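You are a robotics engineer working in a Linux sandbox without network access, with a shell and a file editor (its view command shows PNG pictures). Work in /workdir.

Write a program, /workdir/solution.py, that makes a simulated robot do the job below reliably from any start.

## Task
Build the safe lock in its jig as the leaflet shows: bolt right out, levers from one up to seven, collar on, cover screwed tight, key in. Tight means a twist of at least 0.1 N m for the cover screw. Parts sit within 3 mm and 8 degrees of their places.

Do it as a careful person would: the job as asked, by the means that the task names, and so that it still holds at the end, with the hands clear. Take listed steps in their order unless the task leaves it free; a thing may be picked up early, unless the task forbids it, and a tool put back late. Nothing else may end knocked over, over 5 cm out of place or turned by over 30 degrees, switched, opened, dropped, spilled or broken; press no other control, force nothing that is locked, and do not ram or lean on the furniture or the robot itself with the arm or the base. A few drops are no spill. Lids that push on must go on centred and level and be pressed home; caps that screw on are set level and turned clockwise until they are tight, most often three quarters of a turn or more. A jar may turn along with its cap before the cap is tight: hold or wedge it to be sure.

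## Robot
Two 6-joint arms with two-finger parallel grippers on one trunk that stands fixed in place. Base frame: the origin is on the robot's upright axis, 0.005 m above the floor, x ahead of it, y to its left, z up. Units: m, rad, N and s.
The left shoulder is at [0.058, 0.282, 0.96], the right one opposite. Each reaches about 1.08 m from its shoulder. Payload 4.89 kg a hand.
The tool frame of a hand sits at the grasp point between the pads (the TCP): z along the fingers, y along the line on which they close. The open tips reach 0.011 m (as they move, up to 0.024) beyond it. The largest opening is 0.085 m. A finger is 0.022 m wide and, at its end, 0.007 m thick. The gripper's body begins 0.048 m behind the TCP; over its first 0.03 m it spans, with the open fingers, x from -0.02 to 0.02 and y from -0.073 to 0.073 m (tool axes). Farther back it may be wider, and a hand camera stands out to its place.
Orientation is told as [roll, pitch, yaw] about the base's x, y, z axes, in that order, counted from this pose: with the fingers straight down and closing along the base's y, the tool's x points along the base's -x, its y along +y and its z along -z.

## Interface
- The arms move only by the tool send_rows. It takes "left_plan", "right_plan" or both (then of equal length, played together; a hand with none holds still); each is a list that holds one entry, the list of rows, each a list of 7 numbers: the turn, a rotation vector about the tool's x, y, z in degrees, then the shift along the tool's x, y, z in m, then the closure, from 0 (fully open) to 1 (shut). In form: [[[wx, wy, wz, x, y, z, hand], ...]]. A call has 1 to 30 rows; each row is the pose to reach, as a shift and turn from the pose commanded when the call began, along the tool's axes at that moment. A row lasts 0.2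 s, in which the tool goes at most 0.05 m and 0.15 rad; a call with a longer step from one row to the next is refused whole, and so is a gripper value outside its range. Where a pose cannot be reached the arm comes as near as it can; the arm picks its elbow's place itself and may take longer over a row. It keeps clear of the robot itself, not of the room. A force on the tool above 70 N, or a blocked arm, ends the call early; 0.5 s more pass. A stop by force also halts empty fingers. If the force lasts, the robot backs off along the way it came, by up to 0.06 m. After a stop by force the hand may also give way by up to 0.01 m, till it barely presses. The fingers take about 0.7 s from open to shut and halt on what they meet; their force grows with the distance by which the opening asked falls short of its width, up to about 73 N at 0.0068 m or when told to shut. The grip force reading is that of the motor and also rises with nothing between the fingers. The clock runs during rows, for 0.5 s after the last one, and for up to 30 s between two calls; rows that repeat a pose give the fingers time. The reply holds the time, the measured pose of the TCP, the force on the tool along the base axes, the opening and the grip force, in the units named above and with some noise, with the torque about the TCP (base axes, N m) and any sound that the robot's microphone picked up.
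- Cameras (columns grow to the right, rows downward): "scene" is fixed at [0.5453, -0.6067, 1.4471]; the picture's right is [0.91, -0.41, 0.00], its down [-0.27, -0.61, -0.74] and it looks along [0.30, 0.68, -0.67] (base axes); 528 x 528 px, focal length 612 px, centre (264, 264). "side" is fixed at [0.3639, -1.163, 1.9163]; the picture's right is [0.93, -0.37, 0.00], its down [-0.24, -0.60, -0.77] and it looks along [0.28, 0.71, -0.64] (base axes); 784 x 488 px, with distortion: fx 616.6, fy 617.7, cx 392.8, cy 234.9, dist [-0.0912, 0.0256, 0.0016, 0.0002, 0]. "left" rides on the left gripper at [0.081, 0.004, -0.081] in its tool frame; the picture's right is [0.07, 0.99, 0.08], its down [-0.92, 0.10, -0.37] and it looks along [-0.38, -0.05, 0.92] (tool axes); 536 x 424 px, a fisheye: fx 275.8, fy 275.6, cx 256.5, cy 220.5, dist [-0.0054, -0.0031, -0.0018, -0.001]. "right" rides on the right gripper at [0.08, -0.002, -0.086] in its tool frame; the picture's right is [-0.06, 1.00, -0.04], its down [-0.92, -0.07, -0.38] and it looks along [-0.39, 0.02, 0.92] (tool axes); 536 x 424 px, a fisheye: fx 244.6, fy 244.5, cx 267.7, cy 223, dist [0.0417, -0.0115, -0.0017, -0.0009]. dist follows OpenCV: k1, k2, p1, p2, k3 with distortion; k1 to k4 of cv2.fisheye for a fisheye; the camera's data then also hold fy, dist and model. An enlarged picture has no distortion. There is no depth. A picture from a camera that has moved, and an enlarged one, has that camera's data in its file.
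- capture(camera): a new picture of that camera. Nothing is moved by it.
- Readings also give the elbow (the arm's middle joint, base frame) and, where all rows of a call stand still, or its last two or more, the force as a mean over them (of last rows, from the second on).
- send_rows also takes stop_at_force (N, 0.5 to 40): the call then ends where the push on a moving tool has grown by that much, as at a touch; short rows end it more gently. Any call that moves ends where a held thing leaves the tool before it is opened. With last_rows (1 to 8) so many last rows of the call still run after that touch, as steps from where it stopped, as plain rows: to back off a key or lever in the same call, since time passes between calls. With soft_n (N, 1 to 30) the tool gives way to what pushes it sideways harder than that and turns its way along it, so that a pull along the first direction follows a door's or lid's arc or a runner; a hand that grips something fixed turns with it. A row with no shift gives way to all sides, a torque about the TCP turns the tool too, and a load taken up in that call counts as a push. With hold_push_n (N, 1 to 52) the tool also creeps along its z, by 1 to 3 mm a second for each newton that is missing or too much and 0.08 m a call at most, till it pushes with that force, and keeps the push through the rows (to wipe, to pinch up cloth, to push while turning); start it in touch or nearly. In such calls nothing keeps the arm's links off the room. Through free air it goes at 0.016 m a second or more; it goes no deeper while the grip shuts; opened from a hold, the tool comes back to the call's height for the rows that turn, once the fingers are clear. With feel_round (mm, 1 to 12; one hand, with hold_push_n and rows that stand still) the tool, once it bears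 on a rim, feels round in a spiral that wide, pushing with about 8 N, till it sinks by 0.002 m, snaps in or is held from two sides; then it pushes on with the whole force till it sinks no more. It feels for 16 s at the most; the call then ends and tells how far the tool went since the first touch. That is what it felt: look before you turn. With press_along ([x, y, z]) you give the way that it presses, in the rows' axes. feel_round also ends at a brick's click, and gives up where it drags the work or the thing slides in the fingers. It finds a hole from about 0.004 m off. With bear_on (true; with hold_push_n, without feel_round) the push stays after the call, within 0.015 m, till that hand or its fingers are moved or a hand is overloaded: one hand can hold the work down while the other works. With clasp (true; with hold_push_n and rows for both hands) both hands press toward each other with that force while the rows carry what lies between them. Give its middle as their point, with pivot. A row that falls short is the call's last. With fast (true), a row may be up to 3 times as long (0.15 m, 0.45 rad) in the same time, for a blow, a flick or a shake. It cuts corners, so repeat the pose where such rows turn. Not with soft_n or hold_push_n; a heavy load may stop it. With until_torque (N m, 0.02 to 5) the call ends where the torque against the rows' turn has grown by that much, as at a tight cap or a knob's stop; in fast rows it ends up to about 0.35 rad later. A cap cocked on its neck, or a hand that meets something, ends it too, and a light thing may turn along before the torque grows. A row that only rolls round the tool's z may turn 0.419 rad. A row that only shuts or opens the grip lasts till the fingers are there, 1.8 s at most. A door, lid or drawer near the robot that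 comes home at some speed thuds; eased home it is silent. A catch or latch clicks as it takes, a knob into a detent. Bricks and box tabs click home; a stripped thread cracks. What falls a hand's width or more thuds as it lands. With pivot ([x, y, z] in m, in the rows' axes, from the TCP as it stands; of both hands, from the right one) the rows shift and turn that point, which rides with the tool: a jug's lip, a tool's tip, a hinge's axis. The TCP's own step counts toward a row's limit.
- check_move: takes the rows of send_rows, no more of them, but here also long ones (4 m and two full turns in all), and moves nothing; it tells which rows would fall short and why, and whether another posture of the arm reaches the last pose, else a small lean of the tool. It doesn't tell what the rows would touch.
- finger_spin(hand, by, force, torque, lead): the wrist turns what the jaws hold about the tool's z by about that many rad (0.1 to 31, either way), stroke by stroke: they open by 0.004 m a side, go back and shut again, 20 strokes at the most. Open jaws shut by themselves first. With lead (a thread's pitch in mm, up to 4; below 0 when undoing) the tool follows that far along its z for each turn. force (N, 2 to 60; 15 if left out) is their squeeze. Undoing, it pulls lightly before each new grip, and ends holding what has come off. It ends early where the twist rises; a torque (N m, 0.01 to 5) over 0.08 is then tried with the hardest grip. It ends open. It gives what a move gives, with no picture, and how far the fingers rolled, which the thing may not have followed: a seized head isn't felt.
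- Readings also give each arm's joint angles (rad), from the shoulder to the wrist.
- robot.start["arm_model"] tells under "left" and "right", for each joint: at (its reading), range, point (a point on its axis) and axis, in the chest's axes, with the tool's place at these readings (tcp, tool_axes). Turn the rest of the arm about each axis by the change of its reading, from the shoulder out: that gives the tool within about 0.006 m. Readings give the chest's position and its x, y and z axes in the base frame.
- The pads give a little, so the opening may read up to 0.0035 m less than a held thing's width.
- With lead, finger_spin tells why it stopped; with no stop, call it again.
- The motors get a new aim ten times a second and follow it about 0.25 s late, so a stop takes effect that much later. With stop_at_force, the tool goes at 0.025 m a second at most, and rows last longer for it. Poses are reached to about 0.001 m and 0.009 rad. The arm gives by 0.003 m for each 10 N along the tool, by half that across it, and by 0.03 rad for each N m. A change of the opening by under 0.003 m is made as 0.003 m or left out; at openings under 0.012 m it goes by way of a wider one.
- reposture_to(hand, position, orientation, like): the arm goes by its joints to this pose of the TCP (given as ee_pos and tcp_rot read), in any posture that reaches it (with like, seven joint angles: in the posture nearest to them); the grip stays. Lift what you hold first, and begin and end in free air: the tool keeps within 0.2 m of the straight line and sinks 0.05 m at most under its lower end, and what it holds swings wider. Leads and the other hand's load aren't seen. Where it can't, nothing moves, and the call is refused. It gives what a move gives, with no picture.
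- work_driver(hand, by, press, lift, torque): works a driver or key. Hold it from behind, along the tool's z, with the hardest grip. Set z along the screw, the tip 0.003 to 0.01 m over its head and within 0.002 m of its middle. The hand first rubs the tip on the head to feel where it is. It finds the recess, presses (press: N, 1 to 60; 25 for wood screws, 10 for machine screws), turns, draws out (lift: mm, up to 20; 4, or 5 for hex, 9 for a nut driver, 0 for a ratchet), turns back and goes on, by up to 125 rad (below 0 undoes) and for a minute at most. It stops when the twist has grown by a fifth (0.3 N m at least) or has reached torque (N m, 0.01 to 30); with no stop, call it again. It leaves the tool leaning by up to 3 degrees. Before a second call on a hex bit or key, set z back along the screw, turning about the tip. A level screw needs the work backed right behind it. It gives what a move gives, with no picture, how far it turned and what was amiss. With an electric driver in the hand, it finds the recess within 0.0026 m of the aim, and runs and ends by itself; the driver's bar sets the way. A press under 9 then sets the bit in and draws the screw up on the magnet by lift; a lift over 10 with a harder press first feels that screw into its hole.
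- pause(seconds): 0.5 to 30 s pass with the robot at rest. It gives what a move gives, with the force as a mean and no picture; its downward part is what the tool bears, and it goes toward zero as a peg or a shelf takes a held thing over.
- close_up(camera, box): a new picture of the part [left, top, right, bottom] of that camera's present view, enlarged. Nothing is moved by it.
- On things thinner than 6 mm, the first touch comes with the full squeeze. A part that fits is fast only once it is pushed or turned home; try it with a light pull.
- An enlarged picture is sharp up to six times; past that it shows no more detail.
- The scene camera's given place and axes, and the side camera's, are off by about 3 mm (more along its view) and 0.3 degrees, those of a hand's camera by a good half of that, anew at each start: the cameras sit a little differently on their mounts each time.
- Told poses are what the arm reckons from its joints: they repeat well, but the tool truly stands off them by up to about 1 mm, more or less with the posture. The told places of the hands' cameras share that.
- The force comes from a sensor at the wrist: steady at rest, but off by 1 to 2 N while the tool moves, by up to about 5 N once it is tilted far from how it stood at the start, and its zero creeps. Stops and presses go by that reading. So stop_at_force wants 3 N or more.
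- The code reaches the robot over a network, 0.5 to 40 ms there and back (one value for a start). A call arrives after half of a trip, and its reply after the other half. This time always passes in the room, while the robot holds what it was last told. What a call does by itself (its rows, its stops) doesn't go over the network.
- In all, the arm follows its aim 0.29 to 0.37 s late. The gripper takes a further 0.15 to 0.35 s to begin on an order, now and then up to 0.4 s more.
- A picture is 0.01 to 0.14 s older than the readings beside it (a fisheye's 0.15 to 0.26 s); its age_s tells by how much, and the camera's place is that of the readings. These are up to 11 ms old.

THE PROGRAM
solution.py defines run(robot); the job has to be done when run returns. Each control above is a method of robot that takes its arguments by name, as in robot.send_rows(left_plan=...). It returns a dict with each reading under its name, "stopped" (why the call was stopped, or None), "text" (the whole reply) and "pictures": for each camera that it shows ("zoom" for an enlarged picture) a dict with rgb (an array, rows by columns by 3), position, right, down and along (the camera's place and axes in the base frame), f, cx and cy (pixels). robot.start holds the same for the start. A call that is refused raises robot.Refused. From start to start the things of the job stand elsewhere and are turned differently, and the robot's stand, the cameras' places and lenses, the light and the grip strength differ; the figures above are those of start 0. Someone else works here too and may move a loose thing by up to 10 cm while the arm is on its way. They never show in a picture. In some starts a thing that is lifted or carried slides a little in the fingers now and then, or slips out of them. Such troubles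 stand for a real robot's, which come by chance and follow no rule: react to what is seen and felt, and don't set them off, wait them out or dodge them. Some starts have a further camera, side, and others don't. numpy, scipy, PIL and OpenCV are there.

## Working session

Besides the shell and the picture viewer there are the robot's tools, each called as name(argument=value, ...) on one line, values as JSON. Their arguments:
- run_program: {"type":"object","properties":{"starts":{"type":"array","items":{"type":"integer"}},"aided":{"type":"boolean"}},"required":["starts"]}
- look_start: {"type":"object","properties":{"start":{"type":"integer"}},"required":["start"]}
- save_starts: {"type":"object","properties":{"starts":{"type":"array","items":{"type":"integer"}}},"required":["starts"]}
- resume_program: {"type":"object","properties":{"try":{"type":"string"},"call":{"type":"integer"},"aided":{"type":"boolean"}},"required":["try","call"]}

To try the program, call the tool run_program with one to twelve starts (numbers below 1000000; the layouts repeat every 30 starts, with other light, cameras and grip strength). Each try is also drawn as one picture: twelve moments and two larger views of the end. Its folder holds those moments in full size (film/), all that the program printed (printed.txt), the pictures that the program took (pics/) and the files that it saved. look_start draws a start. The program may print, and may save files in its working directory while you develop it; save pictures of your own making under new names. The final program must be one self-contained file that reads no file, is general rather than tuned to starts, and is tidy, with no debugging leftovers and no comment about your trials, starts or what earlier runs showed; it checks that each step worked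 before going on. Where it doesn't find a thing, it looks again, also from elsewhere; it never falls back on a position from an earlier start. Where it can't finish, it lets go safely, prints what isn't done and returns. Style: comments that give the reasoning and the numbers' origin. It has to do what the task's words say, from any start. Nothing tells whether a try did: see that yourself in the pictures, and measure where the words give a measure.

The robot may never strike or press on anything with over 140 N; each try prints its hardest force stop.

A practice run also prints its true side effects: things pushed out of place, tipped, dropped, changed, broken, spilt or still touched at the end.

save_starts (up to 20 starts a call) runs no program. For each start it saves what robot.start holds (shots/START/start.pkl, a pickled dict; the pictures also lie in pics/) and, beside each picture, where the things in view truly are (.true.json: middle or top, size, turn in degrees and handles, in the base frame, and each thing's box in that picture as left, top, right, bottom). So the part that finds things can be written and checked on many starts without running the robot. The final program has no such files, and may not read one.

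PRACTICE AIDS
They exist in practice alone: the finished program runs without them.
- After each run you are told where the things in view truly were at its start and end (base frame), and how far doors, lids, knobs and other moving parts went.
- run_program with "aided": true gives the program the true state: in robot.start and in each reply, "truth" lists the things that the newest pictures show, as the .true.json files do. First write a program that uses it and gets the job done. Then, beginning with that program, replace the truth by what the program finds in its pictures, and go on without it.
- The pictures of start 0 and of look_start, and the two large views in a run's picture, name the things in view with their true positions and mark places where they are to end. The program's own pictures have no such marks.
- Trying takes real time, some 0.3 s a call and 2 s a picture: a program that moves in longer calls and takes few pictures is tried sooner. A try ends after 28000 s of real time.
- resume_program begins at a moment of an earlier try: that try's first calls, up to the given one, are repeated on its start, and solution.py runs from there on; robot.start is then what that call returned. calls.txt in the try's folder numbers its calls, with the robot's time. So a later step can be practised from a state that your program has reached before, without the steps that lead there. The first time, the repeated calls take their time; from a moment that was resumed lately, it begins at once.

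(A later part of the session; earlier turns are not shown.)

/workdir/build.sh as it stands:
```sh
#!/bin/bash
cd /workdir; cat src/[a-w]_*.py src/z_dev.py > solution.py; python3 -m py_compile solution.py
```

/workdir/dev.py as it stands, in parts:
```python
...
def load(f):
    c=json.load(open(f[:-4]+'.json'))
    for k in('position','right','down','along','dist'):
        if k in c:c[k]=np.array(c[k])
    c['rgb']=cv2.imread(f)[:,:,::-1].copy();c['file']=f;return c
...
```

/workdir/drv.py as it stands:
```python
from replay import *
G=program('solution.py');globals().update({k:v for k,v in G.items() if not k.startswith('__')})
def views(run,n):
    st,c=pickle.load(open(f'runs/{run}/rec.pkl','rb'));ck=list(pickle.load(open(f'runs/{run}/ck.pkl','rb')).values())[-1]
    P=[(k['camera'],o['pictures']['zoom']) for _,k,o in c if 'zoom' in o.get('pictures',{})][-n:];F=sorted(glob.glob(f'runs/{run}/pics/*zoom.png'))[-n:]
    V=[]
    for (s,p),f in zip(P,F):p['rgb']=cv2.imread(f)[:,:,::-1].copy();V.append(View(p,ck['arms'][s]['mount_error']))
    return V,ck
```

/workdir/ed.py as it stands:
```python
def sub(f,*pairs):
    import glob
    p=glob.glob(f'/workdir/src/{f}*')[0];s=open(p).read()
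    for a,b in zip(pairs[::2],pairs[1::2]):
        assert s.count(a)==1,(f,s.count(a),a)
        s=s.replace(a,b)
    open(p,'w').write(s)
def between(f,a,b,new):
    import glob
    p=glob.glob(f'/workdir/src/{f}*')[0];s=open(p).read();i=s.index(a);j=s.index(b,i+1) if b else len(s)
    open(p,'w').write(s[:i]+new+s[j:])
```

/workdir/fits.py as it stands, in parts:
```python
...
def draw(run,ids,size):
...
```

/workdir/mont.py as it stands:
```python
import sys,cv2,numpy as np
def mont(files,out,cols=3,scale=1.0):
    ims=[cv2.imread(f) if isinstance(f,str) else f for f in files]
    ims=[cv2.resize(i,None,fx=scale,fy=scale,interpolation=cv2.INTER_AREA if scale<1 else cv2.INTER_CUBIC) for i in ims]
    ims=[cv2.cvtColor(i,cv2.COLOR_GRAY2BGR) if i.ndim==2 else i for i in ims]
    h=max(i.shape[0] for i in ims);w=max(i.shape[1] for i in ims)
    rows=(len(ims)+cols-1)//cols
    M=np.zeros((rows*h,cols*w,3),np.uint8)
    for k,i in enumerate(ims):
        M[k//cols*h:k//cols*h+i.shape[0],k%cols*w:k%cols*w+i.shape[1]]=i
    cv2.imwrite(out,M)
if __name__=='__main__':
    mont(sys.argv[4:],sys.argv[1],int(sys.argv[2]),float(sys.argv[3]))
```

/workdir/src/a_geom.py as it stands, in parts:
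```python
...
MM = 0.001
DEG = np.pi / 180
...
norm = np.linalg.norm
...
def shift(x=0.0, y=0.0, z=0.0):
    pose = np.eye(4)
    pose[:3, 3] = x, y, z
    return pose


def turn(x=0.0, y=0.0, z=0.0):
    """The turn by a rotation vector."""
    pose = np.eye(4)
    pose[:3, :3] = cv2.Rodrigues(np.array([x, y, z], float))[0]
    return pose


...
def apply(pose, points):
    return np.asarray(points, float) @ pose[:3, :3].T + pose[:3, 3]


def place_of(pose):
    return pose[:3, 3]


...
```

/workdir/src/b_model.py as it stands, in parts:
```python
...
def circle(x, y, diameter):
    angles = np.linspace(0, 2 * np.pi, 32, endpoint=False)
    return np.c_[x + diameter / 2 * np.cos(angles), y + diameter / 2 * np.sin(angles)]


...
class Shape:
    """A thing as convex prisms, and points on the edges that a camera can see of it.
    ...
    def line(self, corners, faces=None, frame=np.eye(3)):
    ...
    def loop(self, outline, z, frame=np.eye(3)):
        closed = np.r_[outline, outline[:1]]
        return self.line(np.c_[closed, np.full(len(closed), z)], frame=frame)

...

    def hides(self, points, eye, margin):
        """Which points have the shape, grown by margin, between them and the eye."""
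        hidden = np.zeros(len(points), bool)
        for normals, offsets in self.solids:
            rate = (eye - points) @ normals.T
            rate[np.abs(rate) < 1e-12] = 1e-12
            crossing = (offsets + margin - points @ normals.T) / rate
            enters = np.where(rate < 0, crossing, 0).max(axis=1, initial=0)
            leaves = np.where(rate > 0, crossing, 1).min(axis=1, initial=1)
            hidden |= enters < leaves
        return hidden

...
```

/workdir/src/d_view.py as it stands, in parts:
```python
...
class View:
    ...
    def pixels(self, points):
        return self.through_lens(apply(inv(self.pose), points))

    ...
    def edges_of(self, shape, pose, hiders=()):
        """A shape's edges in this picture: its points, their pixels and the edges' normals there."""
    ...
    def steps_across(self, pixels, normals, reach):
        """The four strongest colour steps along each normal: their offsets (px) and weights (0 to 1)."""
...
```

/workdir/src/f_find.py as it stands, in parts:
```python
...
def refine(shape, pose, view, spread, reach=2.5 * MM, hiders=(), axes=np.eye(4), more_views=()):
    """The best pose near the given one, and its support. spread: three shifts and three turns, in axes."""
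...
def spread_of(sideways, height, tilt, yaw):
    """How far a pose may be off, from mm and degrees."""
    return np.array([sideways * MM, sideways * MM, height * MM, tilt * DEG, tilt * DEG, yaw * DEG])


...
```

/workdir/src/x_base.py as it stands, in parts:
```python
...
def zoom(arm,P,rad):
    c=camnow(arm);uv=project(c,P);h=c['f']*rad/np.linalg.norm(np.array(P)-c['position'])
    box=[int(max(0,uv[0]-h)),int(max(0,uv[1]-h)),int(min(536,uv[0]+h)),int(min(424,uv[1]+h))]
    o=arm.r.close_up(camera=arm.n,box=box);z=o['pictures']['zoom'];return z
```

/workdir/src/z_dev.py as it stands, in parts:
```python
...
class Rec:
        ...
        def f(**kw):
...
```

View /workdir/v/a.png

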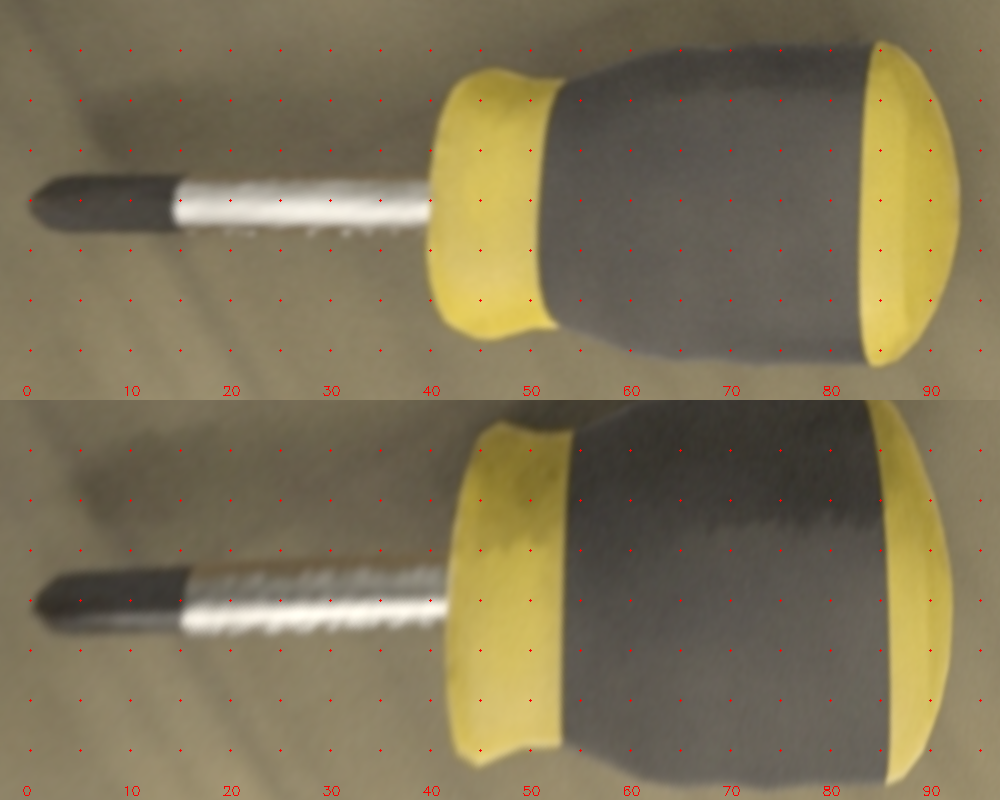

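```bash
cd /workdir && python3 - <<'E'
from ed import *
sub('b_','''    def hides(self''','''    def cone(self, z0, diameter0, z1, diameter1):
        """A piece of something turned about z. Its outline is its only edge."""
        rays = circle(0, 0, 2)
        between = rays + np.roll(rays, -1, axis=0)
        normals = np.c_[between / norm(between[0]), np.full(len(rays), (diameter0 - diameter1) / 2 / (z1 - z0))]
        normals /= norm(normals[0])
        offsets = np.r_[np.full(len(rays), normals[0] @ (diameter0 / 2, 0, z0)), z1, -z0]
        self.solids.append((np.r_[normals, [(0, 0, 1), (0, 0, -1)]], offsets * self.unit))
        for k, ray in enumerate(rays):
            self.line([(*ray * diameter0 / 2, z0), (*ray * diameter1 / 2, z1)], normals[[k - 1, k]])
        return self

    def hides(self''')
E
./build.sh; cat > /tmp/b.py <<'E'
from drv import *
V,ck=views('021_start1',3);sc=ck['scale']
p0=np.array([0,1.5, 4,5.7, 15,5.7, 42,5.7, 42.01,22, 45,26.5, 49,24.5, 53,24.5, 63,30, 85,32, 89,27, 91.5,14],float)
def mk(p):
    P=p.reshape(-1,2).copy();P[4,0]=P[3,0]+.01;s=Shape(sc,1.0)
    for a,b in zip(P,P[1:]):s.cone(*a,*b)
    for k in(2,7,9):s.loop(circle(0,0,P[k,1]),P[k,0])
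    return s
pose=shift(.8695,-.3565,.75)@turn(z=25*DEG)@turn(y=-90*DEG)
best=max((refine(mk(p0),shift(.829,-.375,.751)@turn(z=25*DEG)@turn(y=(-90+t)*DEG)@shift(z=-.0455),V[0],spread_of(3,3,4,3),more_views=V[1:]) for t in(0,3,6,9)),key=lambda f:f[1]);pose=best[0];print(best[1],place_of(pose),np.arcsin(pose[2,2])/DEG)
ims=[]
for v in V:
    pts,px,n=v.edges_of(mk(p0),pose);off,w=v.steps_across(px,n,8)
    k=np.argmax(w*np.exp(-.5*(off/5)**2),1);off=off[np.arange(len(k)),k];ok=w.max(1)>.3
    rad=pts*(1,1,0);rad/=norm(rad,axis=1)[:,None];g=np.sum((v.pixels(apply(pose,pts+rad*MM))-px)*n,1);gz=np.sum((v.pixels(apply(pose,pts+(0,0,MM)))-px)*n,1)
    z=pts[:,2]/MM/sc;ring=np.min(abs(z[:,None]-p0[[4,14,18]]),1)<.01
    print(' '.join('%d:%.1f'%(a,2*np.mean((off/g)[m])) for a in range(0,92,4) for m in[ok&~ring&(z>=a)&(z<a+4)] if m.sum()>3),[np.round(np.median((off/gz)[m]),1) for a in p0[[4,14,18]] for m in [ok&(abs(z-a)<.01)] if m.any()])
    im=np.ascontiguousarray((255*np.clip(v.lens['rgb']/200,0,1)**.7).astype(np.uint8)[:,:,::-1])
    for q in px:cv2.circle(im,tuple(np.round(q).astype(int).tolist()),1,(255,0,255),-1)
    ims.append(im[100:500,80:450])
mont(ims,'v/a.png',3)
E
python3 - < /tmp/b.py
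```

```text
0.45171666145324707 [ 0.87 -0.36  0.74] 8.627129493741942
0:0.6 4:0.3 8:0.3 12:-0.3 16:-2.2 20:-1.3 24:-1.6 28:-1.3 32:-1.2 36:-1.8 40:0.4 44:1.0 48:0.7 52:-0.0 56:0.7 60:1.1 64:1.2 68:1.1 72:1.4 76:0.9 80:0.4 84:0.6 88:0.4 [1.0, 0.8, 0.0]
0:-0.2 4:-0.2 8:-0.1 12:-0.2 16:-0.6 20:-0.5 24:-0.4 28:-0.8 32:-1.3 36:-1.9 40:-1.7 44:1.8 48:1.7 52:0.9 56:1.5 60:2.2 64:2.4 68:1.7 72:1.2 76:1.4 80:1.7 84:0.7 88:1.6 [0.6, 0.7, -0.0]
0:0.0 4:-0.2 8:-0.1 12:-0.1 16:0.1 20:0.1 24:-0.2 28:-0.3 [0.1]
```

View /workdir/v/a.png

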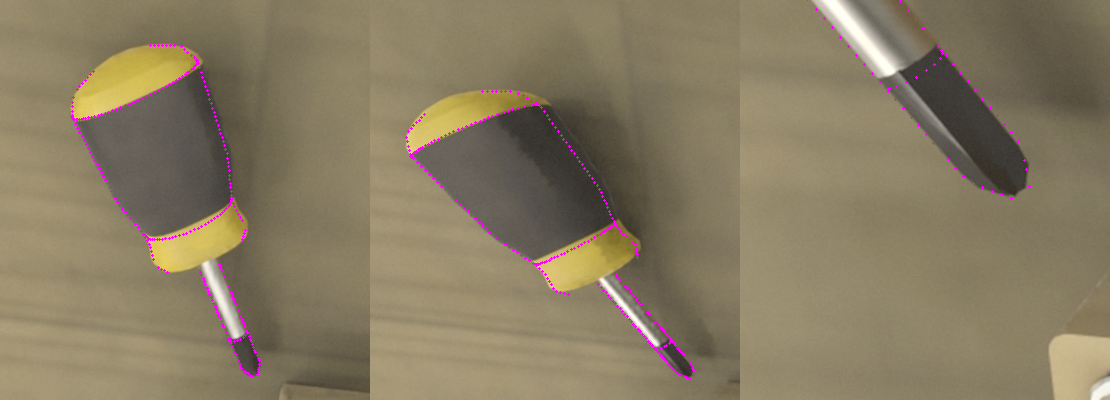

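```bash
cd /workdir && cat > /tmp/b.py <<'E'
from drv import *
V,ck=views('021_start1',3);sc=ck['scale']
p=np.array([0,1.5, 4,5.6, 15,5.6, 42,5.6, 42.01,23, 45,27.5, 49,25.5, 53.5,25, 63,31.5, 85,33, 89,28, 91.5,15],float)
def mk(p):
    P=p.reshape(-1,2).copy();s=Shape(sc,1.0)
    for a,b in zip(P,P[1:]):s.cone(*a,*b)
    for k in(2,4,7,9):s.loop(circle(0,0,P[k,1]),P[k,0])
    return s
s=mk(p)
for t in(0,2,4,6,8,10):
    pose,sup=max((refine(s,shift(.829,-.375,z)@turn(z=25*DEG)@turn(y=(-90+t)*DEG)@shift(z=-.0455),V[0],spread_of(3,3,.01,3),more_views=V[1:]) for z in(.744,.747,.75)),key=lambda f:f[1])
    print(t,round(sup,2),place_of(pose)*1e3,apply(pose,(0,0,.069))*1e3,apply(pose,s.points)[:,2].min()*1e3,apply(pose,s.points)[:,2].max()*1e3)
E
python3 - < /tmp/b.py; python3 - <<'E'
import json,glob,cv2
from mont import mont
ims=[]
for f in sorted(glob.glob('/workdir/runs/01[28]*/pics/*zoom.png')):
    pass
import pickle
from fits import draw
for r in ['012_start30','012_start4','012_start7','012_start9','012_start10','012_start11','012_start2','012_start3']:
    st,c=pickle.load(open(f'/workdir/runs/{r}/rec.pkl','rb'))
    for i,(n,k,o) in enumerate(c[:40]):
        d=[x for x in o.get('truth',[]) if 'driver' in x['name']]
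        if d and n=='close_up':print(r,i+1,d[0]['centre'],d[0]['yaw']);ims+=draw(r,['c%d'%(i+1)],270);break
mont(ims,'v/a.png',4)
E
```

```text
0 0.38 [ 870.86 -354.74  746.59] [ 809.28 -385.85  746.59] 730.326870742367 762.8612700557122
2 0.43 [ 870.74 -355.37  745.64] [ 808.68 -385.43  748.05] 732.2795175234635 764.81131054255
4 0.46 [ 871.7  -356.91  742.93] [ 809.04 -385.39  747.74] 731.7746083894319 764.9740087557273
6 0.52 [ 871.55 -357.18  742.42] [ 808.84 -385.03  749.63] 733.4926605028785 767.3330461481454
8 0.55 [ 871.56 -357.61  741.54] [ 808.86 -384.77  751.14] 734.4726564362304 769.291712216699
10 0.47 [ 871.14 -358.06  739.84] [ 808.66 -384.79  751.82] 734.3951167314734 770.3960277878241
012_start30 5 [0.83, -0.376, 0.752] -51.0
012_start4 5 [0.903, -0.424, 0.763] -10.0
012_start7 5 [0.804, -0.355, 0.747] -25.0
012_start9 5 [0.72, -0.438, 0.75] 29.0
012_start10 5 [0.883, -0.371, 0.761] 28.0
012_start11 5 [0.887, -0.3, 0.756] 68.0
012_start2 5 [0.831, -0.254, 0.748] -9.0
012_start3 5 [0.783, -0.359, 0.758] -63.0
```

View /workdir/v/a.png

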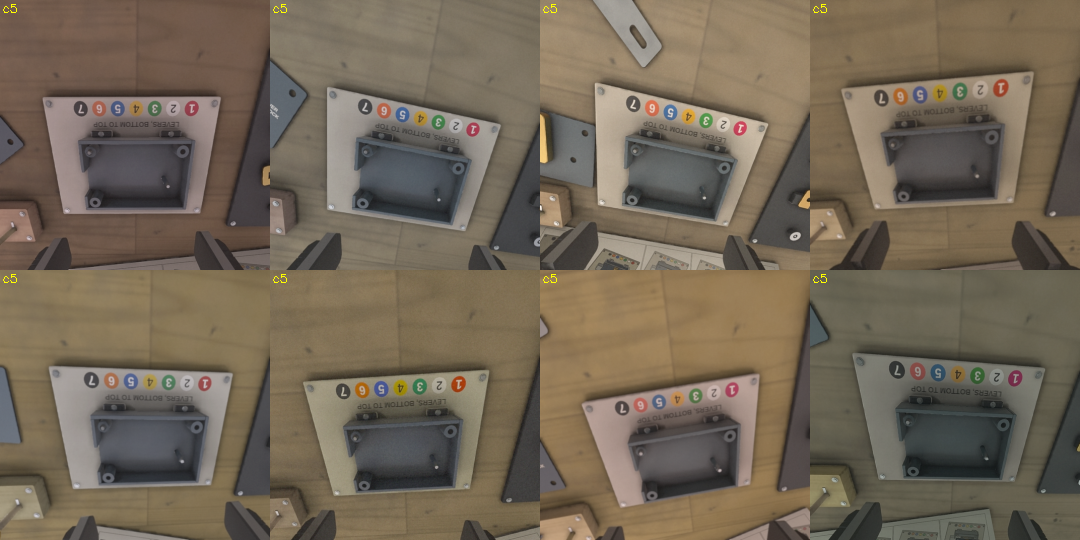

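```bash
cd /workdir && ls && wc -l src/*.py
```

```text
D0.pkl
D1.pkl
__pycache__
build.sh
calls.py
dev.py
drv.py
ed.py
ev.py
fits.py
m1.py
m2.py
m3.py
m4.py
m5.py
m6.py
m7.py
meas.py
mont.py
old
p0.pkl
p1.pkl
pics
replay.py
resume.py
runs
seats.py
shots
sl.sh
solution.py
src
start0
t1.py
t2.py
t3.py
truth.py
v
   87 src/a_geom.py
  111 src/b_model.py
  144 src/c_parts.py
  141 src/d_view.py
  183 src/e_arm.py
  104 src/f_find.py
  307 src/g_job.py
  167 src/h_finder.py
  335 src/i_fitter.py
  116 src/k_screws.py
   12 src/m_run.py
   34 src/x1.py
   22 src/x2.py
    8 src/x3.py
   46 src/x_base.py
   82 src/z_dev.py
 1899 total
```

```bash
cd /workdir && cat src/a_geom.py src/b_model.py src/c_parts.py
```

```text
import functools
import itertools

import cv2
import numpy as np
from scipy.optimize import least_squares, linear_sum_assignment
from scipy.spatial.transform import Rotation

MM = 0.001
DEG = np.pi / 180
inv = np.linalg.inv
norm = np.linalg.norm


class Trouble(Exception):
    """A step cannot be finished."""


class Slipped(Exception):
    """A part has left the fingers."""


# ---------------------------------------------------------------- poses (4 x 4 matrices)

def shift(x=0.0, y=0.0, z=0.0):
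    pose = np.eye(4)
    pose[:3, 3] = x, y, z
    return pose


def turn(x=0.0, y=0.0, z=0.0):
    """The turn by a rotation vector."""
    pose = np.eye(4)
    pose[:3, :3] = cv2.Rodrigues(np.array([x, y, z], float))[0]
    return pose


def nudge(six):
    """The pose made of a shift (first three numbers) and a rotation vector."""
    return shift(*six[:3]) @ turn(*six[3:6])


def apply(pose, points):
    return np.asarray(points, float) @ pose[:3, :3].T + pose[:3, 3]


def place_of(pose):
    return pose[:3, 3]


def rotvec_of(pose):
    return Rotation.from_matrix(pose[:3, :3]).as_rotvec()


def yaw_of(pose):
    return np.arctan2(pose[1, 0], pose[0, 0])


def tilt_of(pose):
    return np.arccos(np.clip(pose[2, 2], -1, 1))


def raised(pose, height):
    return shift(z=height) @ pose


def apart(a, b):
    """Distance and angle between two poses."""
    return norm(place_of(a) - place_of(b)), norm(rotvec_of(inv(a) @ b))


def direction(vector):
    return vector / max(norm(vector), 1e-9)


def axes_of(y, z):
    """The turn whose y axis is y, and whose z axis is as near to z as it can be."""
    pose = np.eye(4)
    x = direction(np.cross(y, z))
    pose[:3, :3] = np.column_stack([x, direction(y), np.cross(x, direction(y))])
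    return pose


def wrap(angle):
    return (angle + np.pi) % (2 * np.pi) - np.pi


# ---------------------------------------------------------------- shapes

def circle(x, y, diameter):
    angles = np.linspace(0, 2 * np.pi, 32, endpoint=False)
    return np.c_[x + diameter / 2 * np.cos(angles), y + diameter / 2 * np.sin(angles)]


def oblong(x0, x1, y0, y1, radius=0.0):
    """A rectangle, anticlockwise, with corners rounded by radius."""
    if not radius:
        return np.array([(x1, y1), (x0, y1), (x0, y0), (x1, y0)], float)
    centres = oblong(x0 + radius, x1 - radius, y0 + radius, y1 - radius)
    return np.array([centre + radius * np.array([np.cos(a), np.sin(a)])
                     for k, centre in enumerate(centres)
                     for a in (k + np.linspace(0, 1, 5)) * np.pi / 2])


class Shape:
    """A thing as convex prisms, and points on the edges that a camera can see of it.

    It is described in mm, and kept in m and multiplied by this start's scale.
    """

    def __init__(self, scale=1.0, spacing=1.5):
        self.unit = scale * MM
        self.spacing = spacing
        self.solids = []
        self.points = np.zeros((0, 3))
        self.tangents = np.zeros((0, 3))
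        # The two faces beside each point of a round wall: it is an edge only where it is the
        # outline, i.e. where one face is seen and the other not. Zero for a sharp edge.
        self.faces = np.zeros((0, 2, 3))
        # The side from which each point counts, and that of the lines drawn next. Zero for any side.
        self.sides = np.zeros((0, 3))
        self.side = (0, 0, 0)

    def line(self, corners, faces=None, frame=np.eye(3)):
        corners = np.asarray(corners, float) @ frame.T
        steps = np.diff(corners, axis=0)
        lengths = norm(steps, axis=1)
        ends = np.cumsum(lengths)
        count = max(2, int(round(ends[-1] / self.spacing)))
        along = (np.arange(count) + 0.5) * ends[-1] / count
        piece = np.searchsorted(ends, along)
        tangents = steps[piece] / lengths[piece, None]
        points = corners[piece + 1] - tangents * (ends[piece] - along)[:, None]
        faces = np.zeros((2, 3)) if faces is None else faces @ frame.T
        self.points = np.r_[self.points, points * self.unit]
        self.tangents = np.r_[self.tangents, tangents]
        self.faces = np.r_[self.faces, np.tile(faces, (count, 1, 1))]
        self.sides = np.r_[self.sides, np.tile(self.side, (count, 1))]
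        return self

    def loop(self, outline, z, frame=np.eye(3)):
        closed = np.r_[outline, outline[:1]]
        return self.line(np.c_[closed, np.full(len(closed), z)], frame=frame)

    def prism(self, outline, z0, z1, edges="top side foot", frame=np.eye(3)):
        outline = np.asarray(outline, float)
        steps = np.roll(outline, -1, axis=0) - outline
        normals = np.c_[steps[:, 1], -steps[:, 0], np.zeros(len(steps))]
        normals /= norm(normals, axis=1)[:, None]
        offsets = np.r_[np.sum(normals[:, :2] * outline, axis=1), z1, -z0]
        self.solids.append((np.r_[normals, [(0, 0, 1), (0, 0, -1)]] @ frame.T, offsets * self.unit))
        if "top" in edges:
            self.loop(outline, z1, frame)
        if "foot" in edges:
            self.loop(outline, z0, frame)
        if "side" in edges:
            for k, (x, y) in enumerate(outline):
                faces = normals[[k - 1, k]]
                self.line([(x, y, z0), (x, y, z1)], faces if faces[0] @ faces[1] > 0.8 else None, frame)
        return self

    def cone(self, z0, diameter0, z1, diameter1):
        """A piece of something turned about z. Its outline is its only edge."""
        rays = circle(0, 0, 2)
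        between = rays + np.roll(rays, -1, axis=0)
        normals = np.c_[between / norm(between[0]), np.full(len(rays), (diameter0 - diameter1) / 2 / (z1 - z0))]
        normals /= norm(normals[0])
        offsets = np.r_[np.full(len(rays), normals[0] @ (diameter0 / 2, 0, z0)), z1, -z0]
        self.solids.append((np.r_[normals, [(0, 0, 1), (0, 0, -1)]], offsets * self.unit))
        for k, ray in enumerate(rays):
            self.line([(*ray * diameter0 / 2, z0), (*ray * diameter1 / 2, z1)], normals[[k - 1, k]])
        return self

    def hides(self, points, eye, margin):
        """Which points have the shape, grown by margin, between them and the eye."""
        hidden = np.zeros(len(points), bool)
        for normals, offsets in self.solids:
            rate = (eye - points) @ normals.T
            rate[np.abs(rate) < 1e-12] = 1e-12
            crossing = (offsets + margin - points @ normals.T) / rate
            enters = np.where(rate < 0, crossing, 0).max(axis=1, initial=0)
            leaves = np.where(rate > 0, crossing, 1).min(axis=1, initial=1)
            hidden |= enters < leaves
        return hidden

    def distance(self, points):
        """About how far each point is outside the shape (below 0: inside)."""
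        return np.min([(points @ normals.T - offsets).max(axis=1) for normals, offsets in self.solids], axis=0)

    def edges_from(self, eye):
        """The edge points, and their tangents, that the shape shows to an eye."""
        facing = np.einsum("nij,nj->ni", self.faces, eye - self.points)
        shown = np.sum(self.sides * (eye - self.points), axis=1) >= 0
        chosen = np.flatnonzero(shown & (facing[:, 0] * facing[:, 1] <= 0))
        chosen = chosen[~self.hides(self.points[chosen], eye, -0.05 * MM)]
        return self.points[chosen], self.tangents[chosen]


# ---------------------------------------------------------------- the kit
# Sizes are in mm, measured in close-ups, for a case 120 mm long. The whole kit is some percent
# larger or smaller at each start, which the survey of the jig measures. The case's frame lies
# midway between its screw bosses at the height of the rim; the bolt shoots along its +x.

BENCH_Z = -40.9
PLATE_Z = -28.9
FLOOR_Z = -25.1
POST = (-34.6, 7.25)
POST_TOP = 5.9
DOWEL = (48.15, -29.35)
SCREW_HOLES = ((-48.15, -29.35), (48.15, 29.35))
KEYHOLE = (0.0, -19.8)
DOTS = [(20.22 * k, -70.75) for k in range(-3, 4)]  # the jig's legend: marks 1 to 7
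TAIL = 2.4  # thickness of the bolt's tail
LEVER = 2.35
LEVER_SIDE = 12.38
COLLAR = 4.2
COVER = 2.7
ESCUTCHEON = 14.1
SCREW = 17.4
HEAD = 4.1
TRAY = 8.1
RAIL = 17.8
BLOCK = 25.0
SOCKETS = ((-47.8, 2.6), (-4.8, 0.0), (38.9, 0.0))  # in the block, for the key and the screws

ABOVE, BELOW, ANY_SIDE = (0, 0, 1), (0, 0, -1), (0, 0, 0)
ACROSS_X = np.array([[0, 0, 1], [1, 0, 0], [0, 1, 0]], float)  # an outline in (y, z), drawn out along x
ACROSS_Y = np.array([[0, 1, 0], [0, 0, 1], [1, 0, 0]], float)  # an outline in (z, x), drawn out along y


def jig_shape(scale):
    shape = Shape(scale, 1.8).prism(oblong(-91.5, 101, -82.2, 62, 2), BENCH_Z, PLATE_Z - 1, "top")
    for x, y in DOTS:
        shape.loop(circle(x, y, 15.2), PLATE_Z)
    shape.prism(oblong(-60, 60, -40.9, 39.85), PLATE_Z, FLOOR_Z, "")
    for wall in ((-60, 60, -40.9, -37.5), (-60, 60, 36.6, 39.85), (-60, -56.65, -37.5, 36.6),
                 (56.65, 60, -37.5, -6.95), (56.65, 60, 21.65, 36.6)):
        shape.prism(oblong(*wall), PLATE_Z, -0.6, "top")  # the rim's bevel puts its edges lower
    for x, y in SCREW_HOLES:
        shape.prism(circle(x, y, 12.65), FLOOR_Z, 0, "top").loop(circle(x, y, 5.45), 0)
    shape.prism(circle(*DOWEL, 11.5), FLOOR_Z, 0, "")
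    for x, y in (POST, DOWEL):
        shape.prism(circle(x, y, 5.3), FLOOR_Z, 3.5, "").loop(circle(x, y, 3.15), POST_TOP - 0.1)
    return shape


def tray_shape():
    """Its frame lies under the collar's peg. Seven rails carry the levers."""
    shape = Shape(spacing=2.0).prism(oblong(-135, 55, -203, 35), 0, TRAY, "")
    for x, y in list(itertools.product((0, -99.5), -55.7 * np.arange(4)))[1:]:
        shape.prism(oblong(x - 26, x + 26, y - 7.5, y + 7.5), TRAY, RAIL, "top")
    return shape.prism(circle(0, 0, 9), TRAY, RAIL, "top")


def block_shape(scale):
    return Shape(scale, 2.5).prism(oblong(-71.8, 71.8, -26, 26), 0, BLOCK)


def bolt_shape(scale):
    """Its frame lies at the far end of its slot, where the post stands when the bolt is right out."""
    shape = Shape(scale).prism(oblong(-13.6, 112, -13.5, 13.5, 2), 0, TAIL, "")
    shape.prism(oblong(69.9, 114.2, -13.35, 13.35), 0, 18.7)
    shape.prism(oblong(48.3, 51.7, -1.7, 1.7), TAIL, 23.6, "top side")
    for z, shape.side in ((TAIL, ANY_SIDE), (0, BELOW)):
        shape.spacing = 1.5
        shape.line([(70, 13.5, z), (-13.6, 13.5, z), (-13.6, -13.5, z), (70, -13.5, z)])
        shape.spacing = 0.8
        shape.loop(oblong(-3.4, 16.8, -3.4, 3.4, 3.39), z)
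    return shape


def lever_shape(scale, belly=None):
    """Its frame lies in its pivot hole. The belly, which the key lifts, differs from lever to lever."""
    outline = oblong(-9.75, 59.5, -LEVER_SIDE, LEVER_SIDE, 2.8)
    shape = Shape(scale, 1.2).prism(outline, 0, LEVER, "")
    rim = np.r_[[(50, -LEVER_SIDE)], np.roll(outline, 5, axis=0), [(17, -LEVER_SIDE)]]
    if belly is not None:
        low = -LEVER_SIDE - belly
        bulge = np.array([(17.5, -LEVER_SIDE), (25, low), (43.5, low), (49, -LEVER_SIDE)])
        shape.prism(bulge, 0, LEVER, "")
        rim = np.r_[rim, bulge]
    for z, shape.side in ((LEVER, ABOVE), (0, BELOW)):
        shape.line(np.c_[rim, np.full(len(rim), z)]).loop(circle(0, 0, 6.85), z)
        for x in (6.2, 23.05):  # the borders of the coloured mark
            shape.line([(x, -LEVER_SIDE, z), (x, LEVER_SIDE, z)])
        for mouth, end in ((39.6, 33.15), (46.65, 53.1)):  # the gate's two pockets
            shape.line([(mouth, 4.45, z), (end, 4.45, z), (end, -4.45, z), (mouth, -4.45, z)])
    return shape


def collar_shape(scale):
    return Shape(scale, 0.5).prism(circle(0, 0, 15.4), 0, COLLAR).loop(circle(0, 0, 6.57), COLLAR)


def cover_shape(scale):
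    outline = oblong(-60, 60, -40.8, 39.85, 2.5)
    shape = Shape(scale, 1.8).prism(outline, 0, COVER - 0.3, "")
    shape.prism(oblong(-10.35, 10.35, -38.8, 16.9, 4), COVER, ESCUTCHEON - 0.6, "top foot")
    shape.spacing = 1.0
    shape.loop(np.r_[np.roll(circle(*KEYHOLE, 8), 4, axis=0)[:25], [(-2.8, -33.8), (2.8, -33.8)]], ESCUTCHEON - 0.3)
    for z, shape.side in ((COVER - 0.25, ABOVE), (0, BELOW)):
        shape.spacing = 1.8
        shape.loop(outline, z)
        shape.spacing = 1.0
        for x, y in (POST, DOWEL, *SCREW_HOLES):
            shape.loop(circle(x, y, 7.3), z)
    return shape


def screw_shape(scale):
    """Its frame lies at its tip."""
    shape = Shape(scale, 0.4).prism(circle(0, 0, 5.2), 1.0, SCREW - HEAD, "side foot")
    shape.prism(circle(0, 0, 10.3), SCREW - HEAD, SCREW - 1.25)
    return shape.prism(circle(0, 0, 8.37), SCREW - 1.25, SCREW, "top")


def key_shape(scale):
    """Its frame lies at its tip; the bit points along -y."""
    shape = Shape(scale, 0.8).prism(circle(0, 0, 6.3), 0.8, 60, "side foot")
    shape.prism(oblong(-1.6, 1.6, -11, -3), 1.2, 20.3)
    shape.prism(circle(0, 72.8, 28.9), -1.8, 1.8, "top foot", ACROSS_X)
    for face in (-1.8, 1.8):
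        shape.loop(circle(0, 75.5, 10.6), face, ACROSS_X)
    return shape


@functools.lru_cache(maxsize=256)
def hand_shape(opening, margin=0.0):
    """The gripper in its tool frame, grown by margin (mm)."""
    inner, tip = opening / MM / 2, tip_depth(opening) / MM + margin
    shape = Shape()
    for side in (-1, 1):
        shape.spacing = 3.0
        pad = sorted((side * (inner - 0.3 * margin), side * (inner + 7 + margin)))
        shape.prism(oblong(tip - 39, tip, -11 - margin, 11 + margin, 4), *pad, "top foot", ACROSS_Y)
        backing = sorted((side * (inner + 7), side * (inner + 13.5 + margin)))
        shape.prism(oblong(-7.5 - margin, 7.5 + margin, *backing), tip - 40, tip - 5.5, "top side")
        shape.spacing = 15.0
        links = np.array([(inner + 1, tip - 35), (6, -75), (70, -75), (inner + 30, tip - 43), (inner + 15, tip - 35)])
        shape.prism((links * (side, 1))[::side], -16 - 2 * margin, 16 + 2 * margin, "top foot", ACROSS_X)
    shape.prism(oblong(-20, 20, -30, 30), -80, -48, "").prism(oblong(-58, 40, -43, 43), -200, -76, "top foot")
    return shape.prism(oblong(60, 100, -22, 22), -120, -100, "top")  # the camera, behind its lens
```

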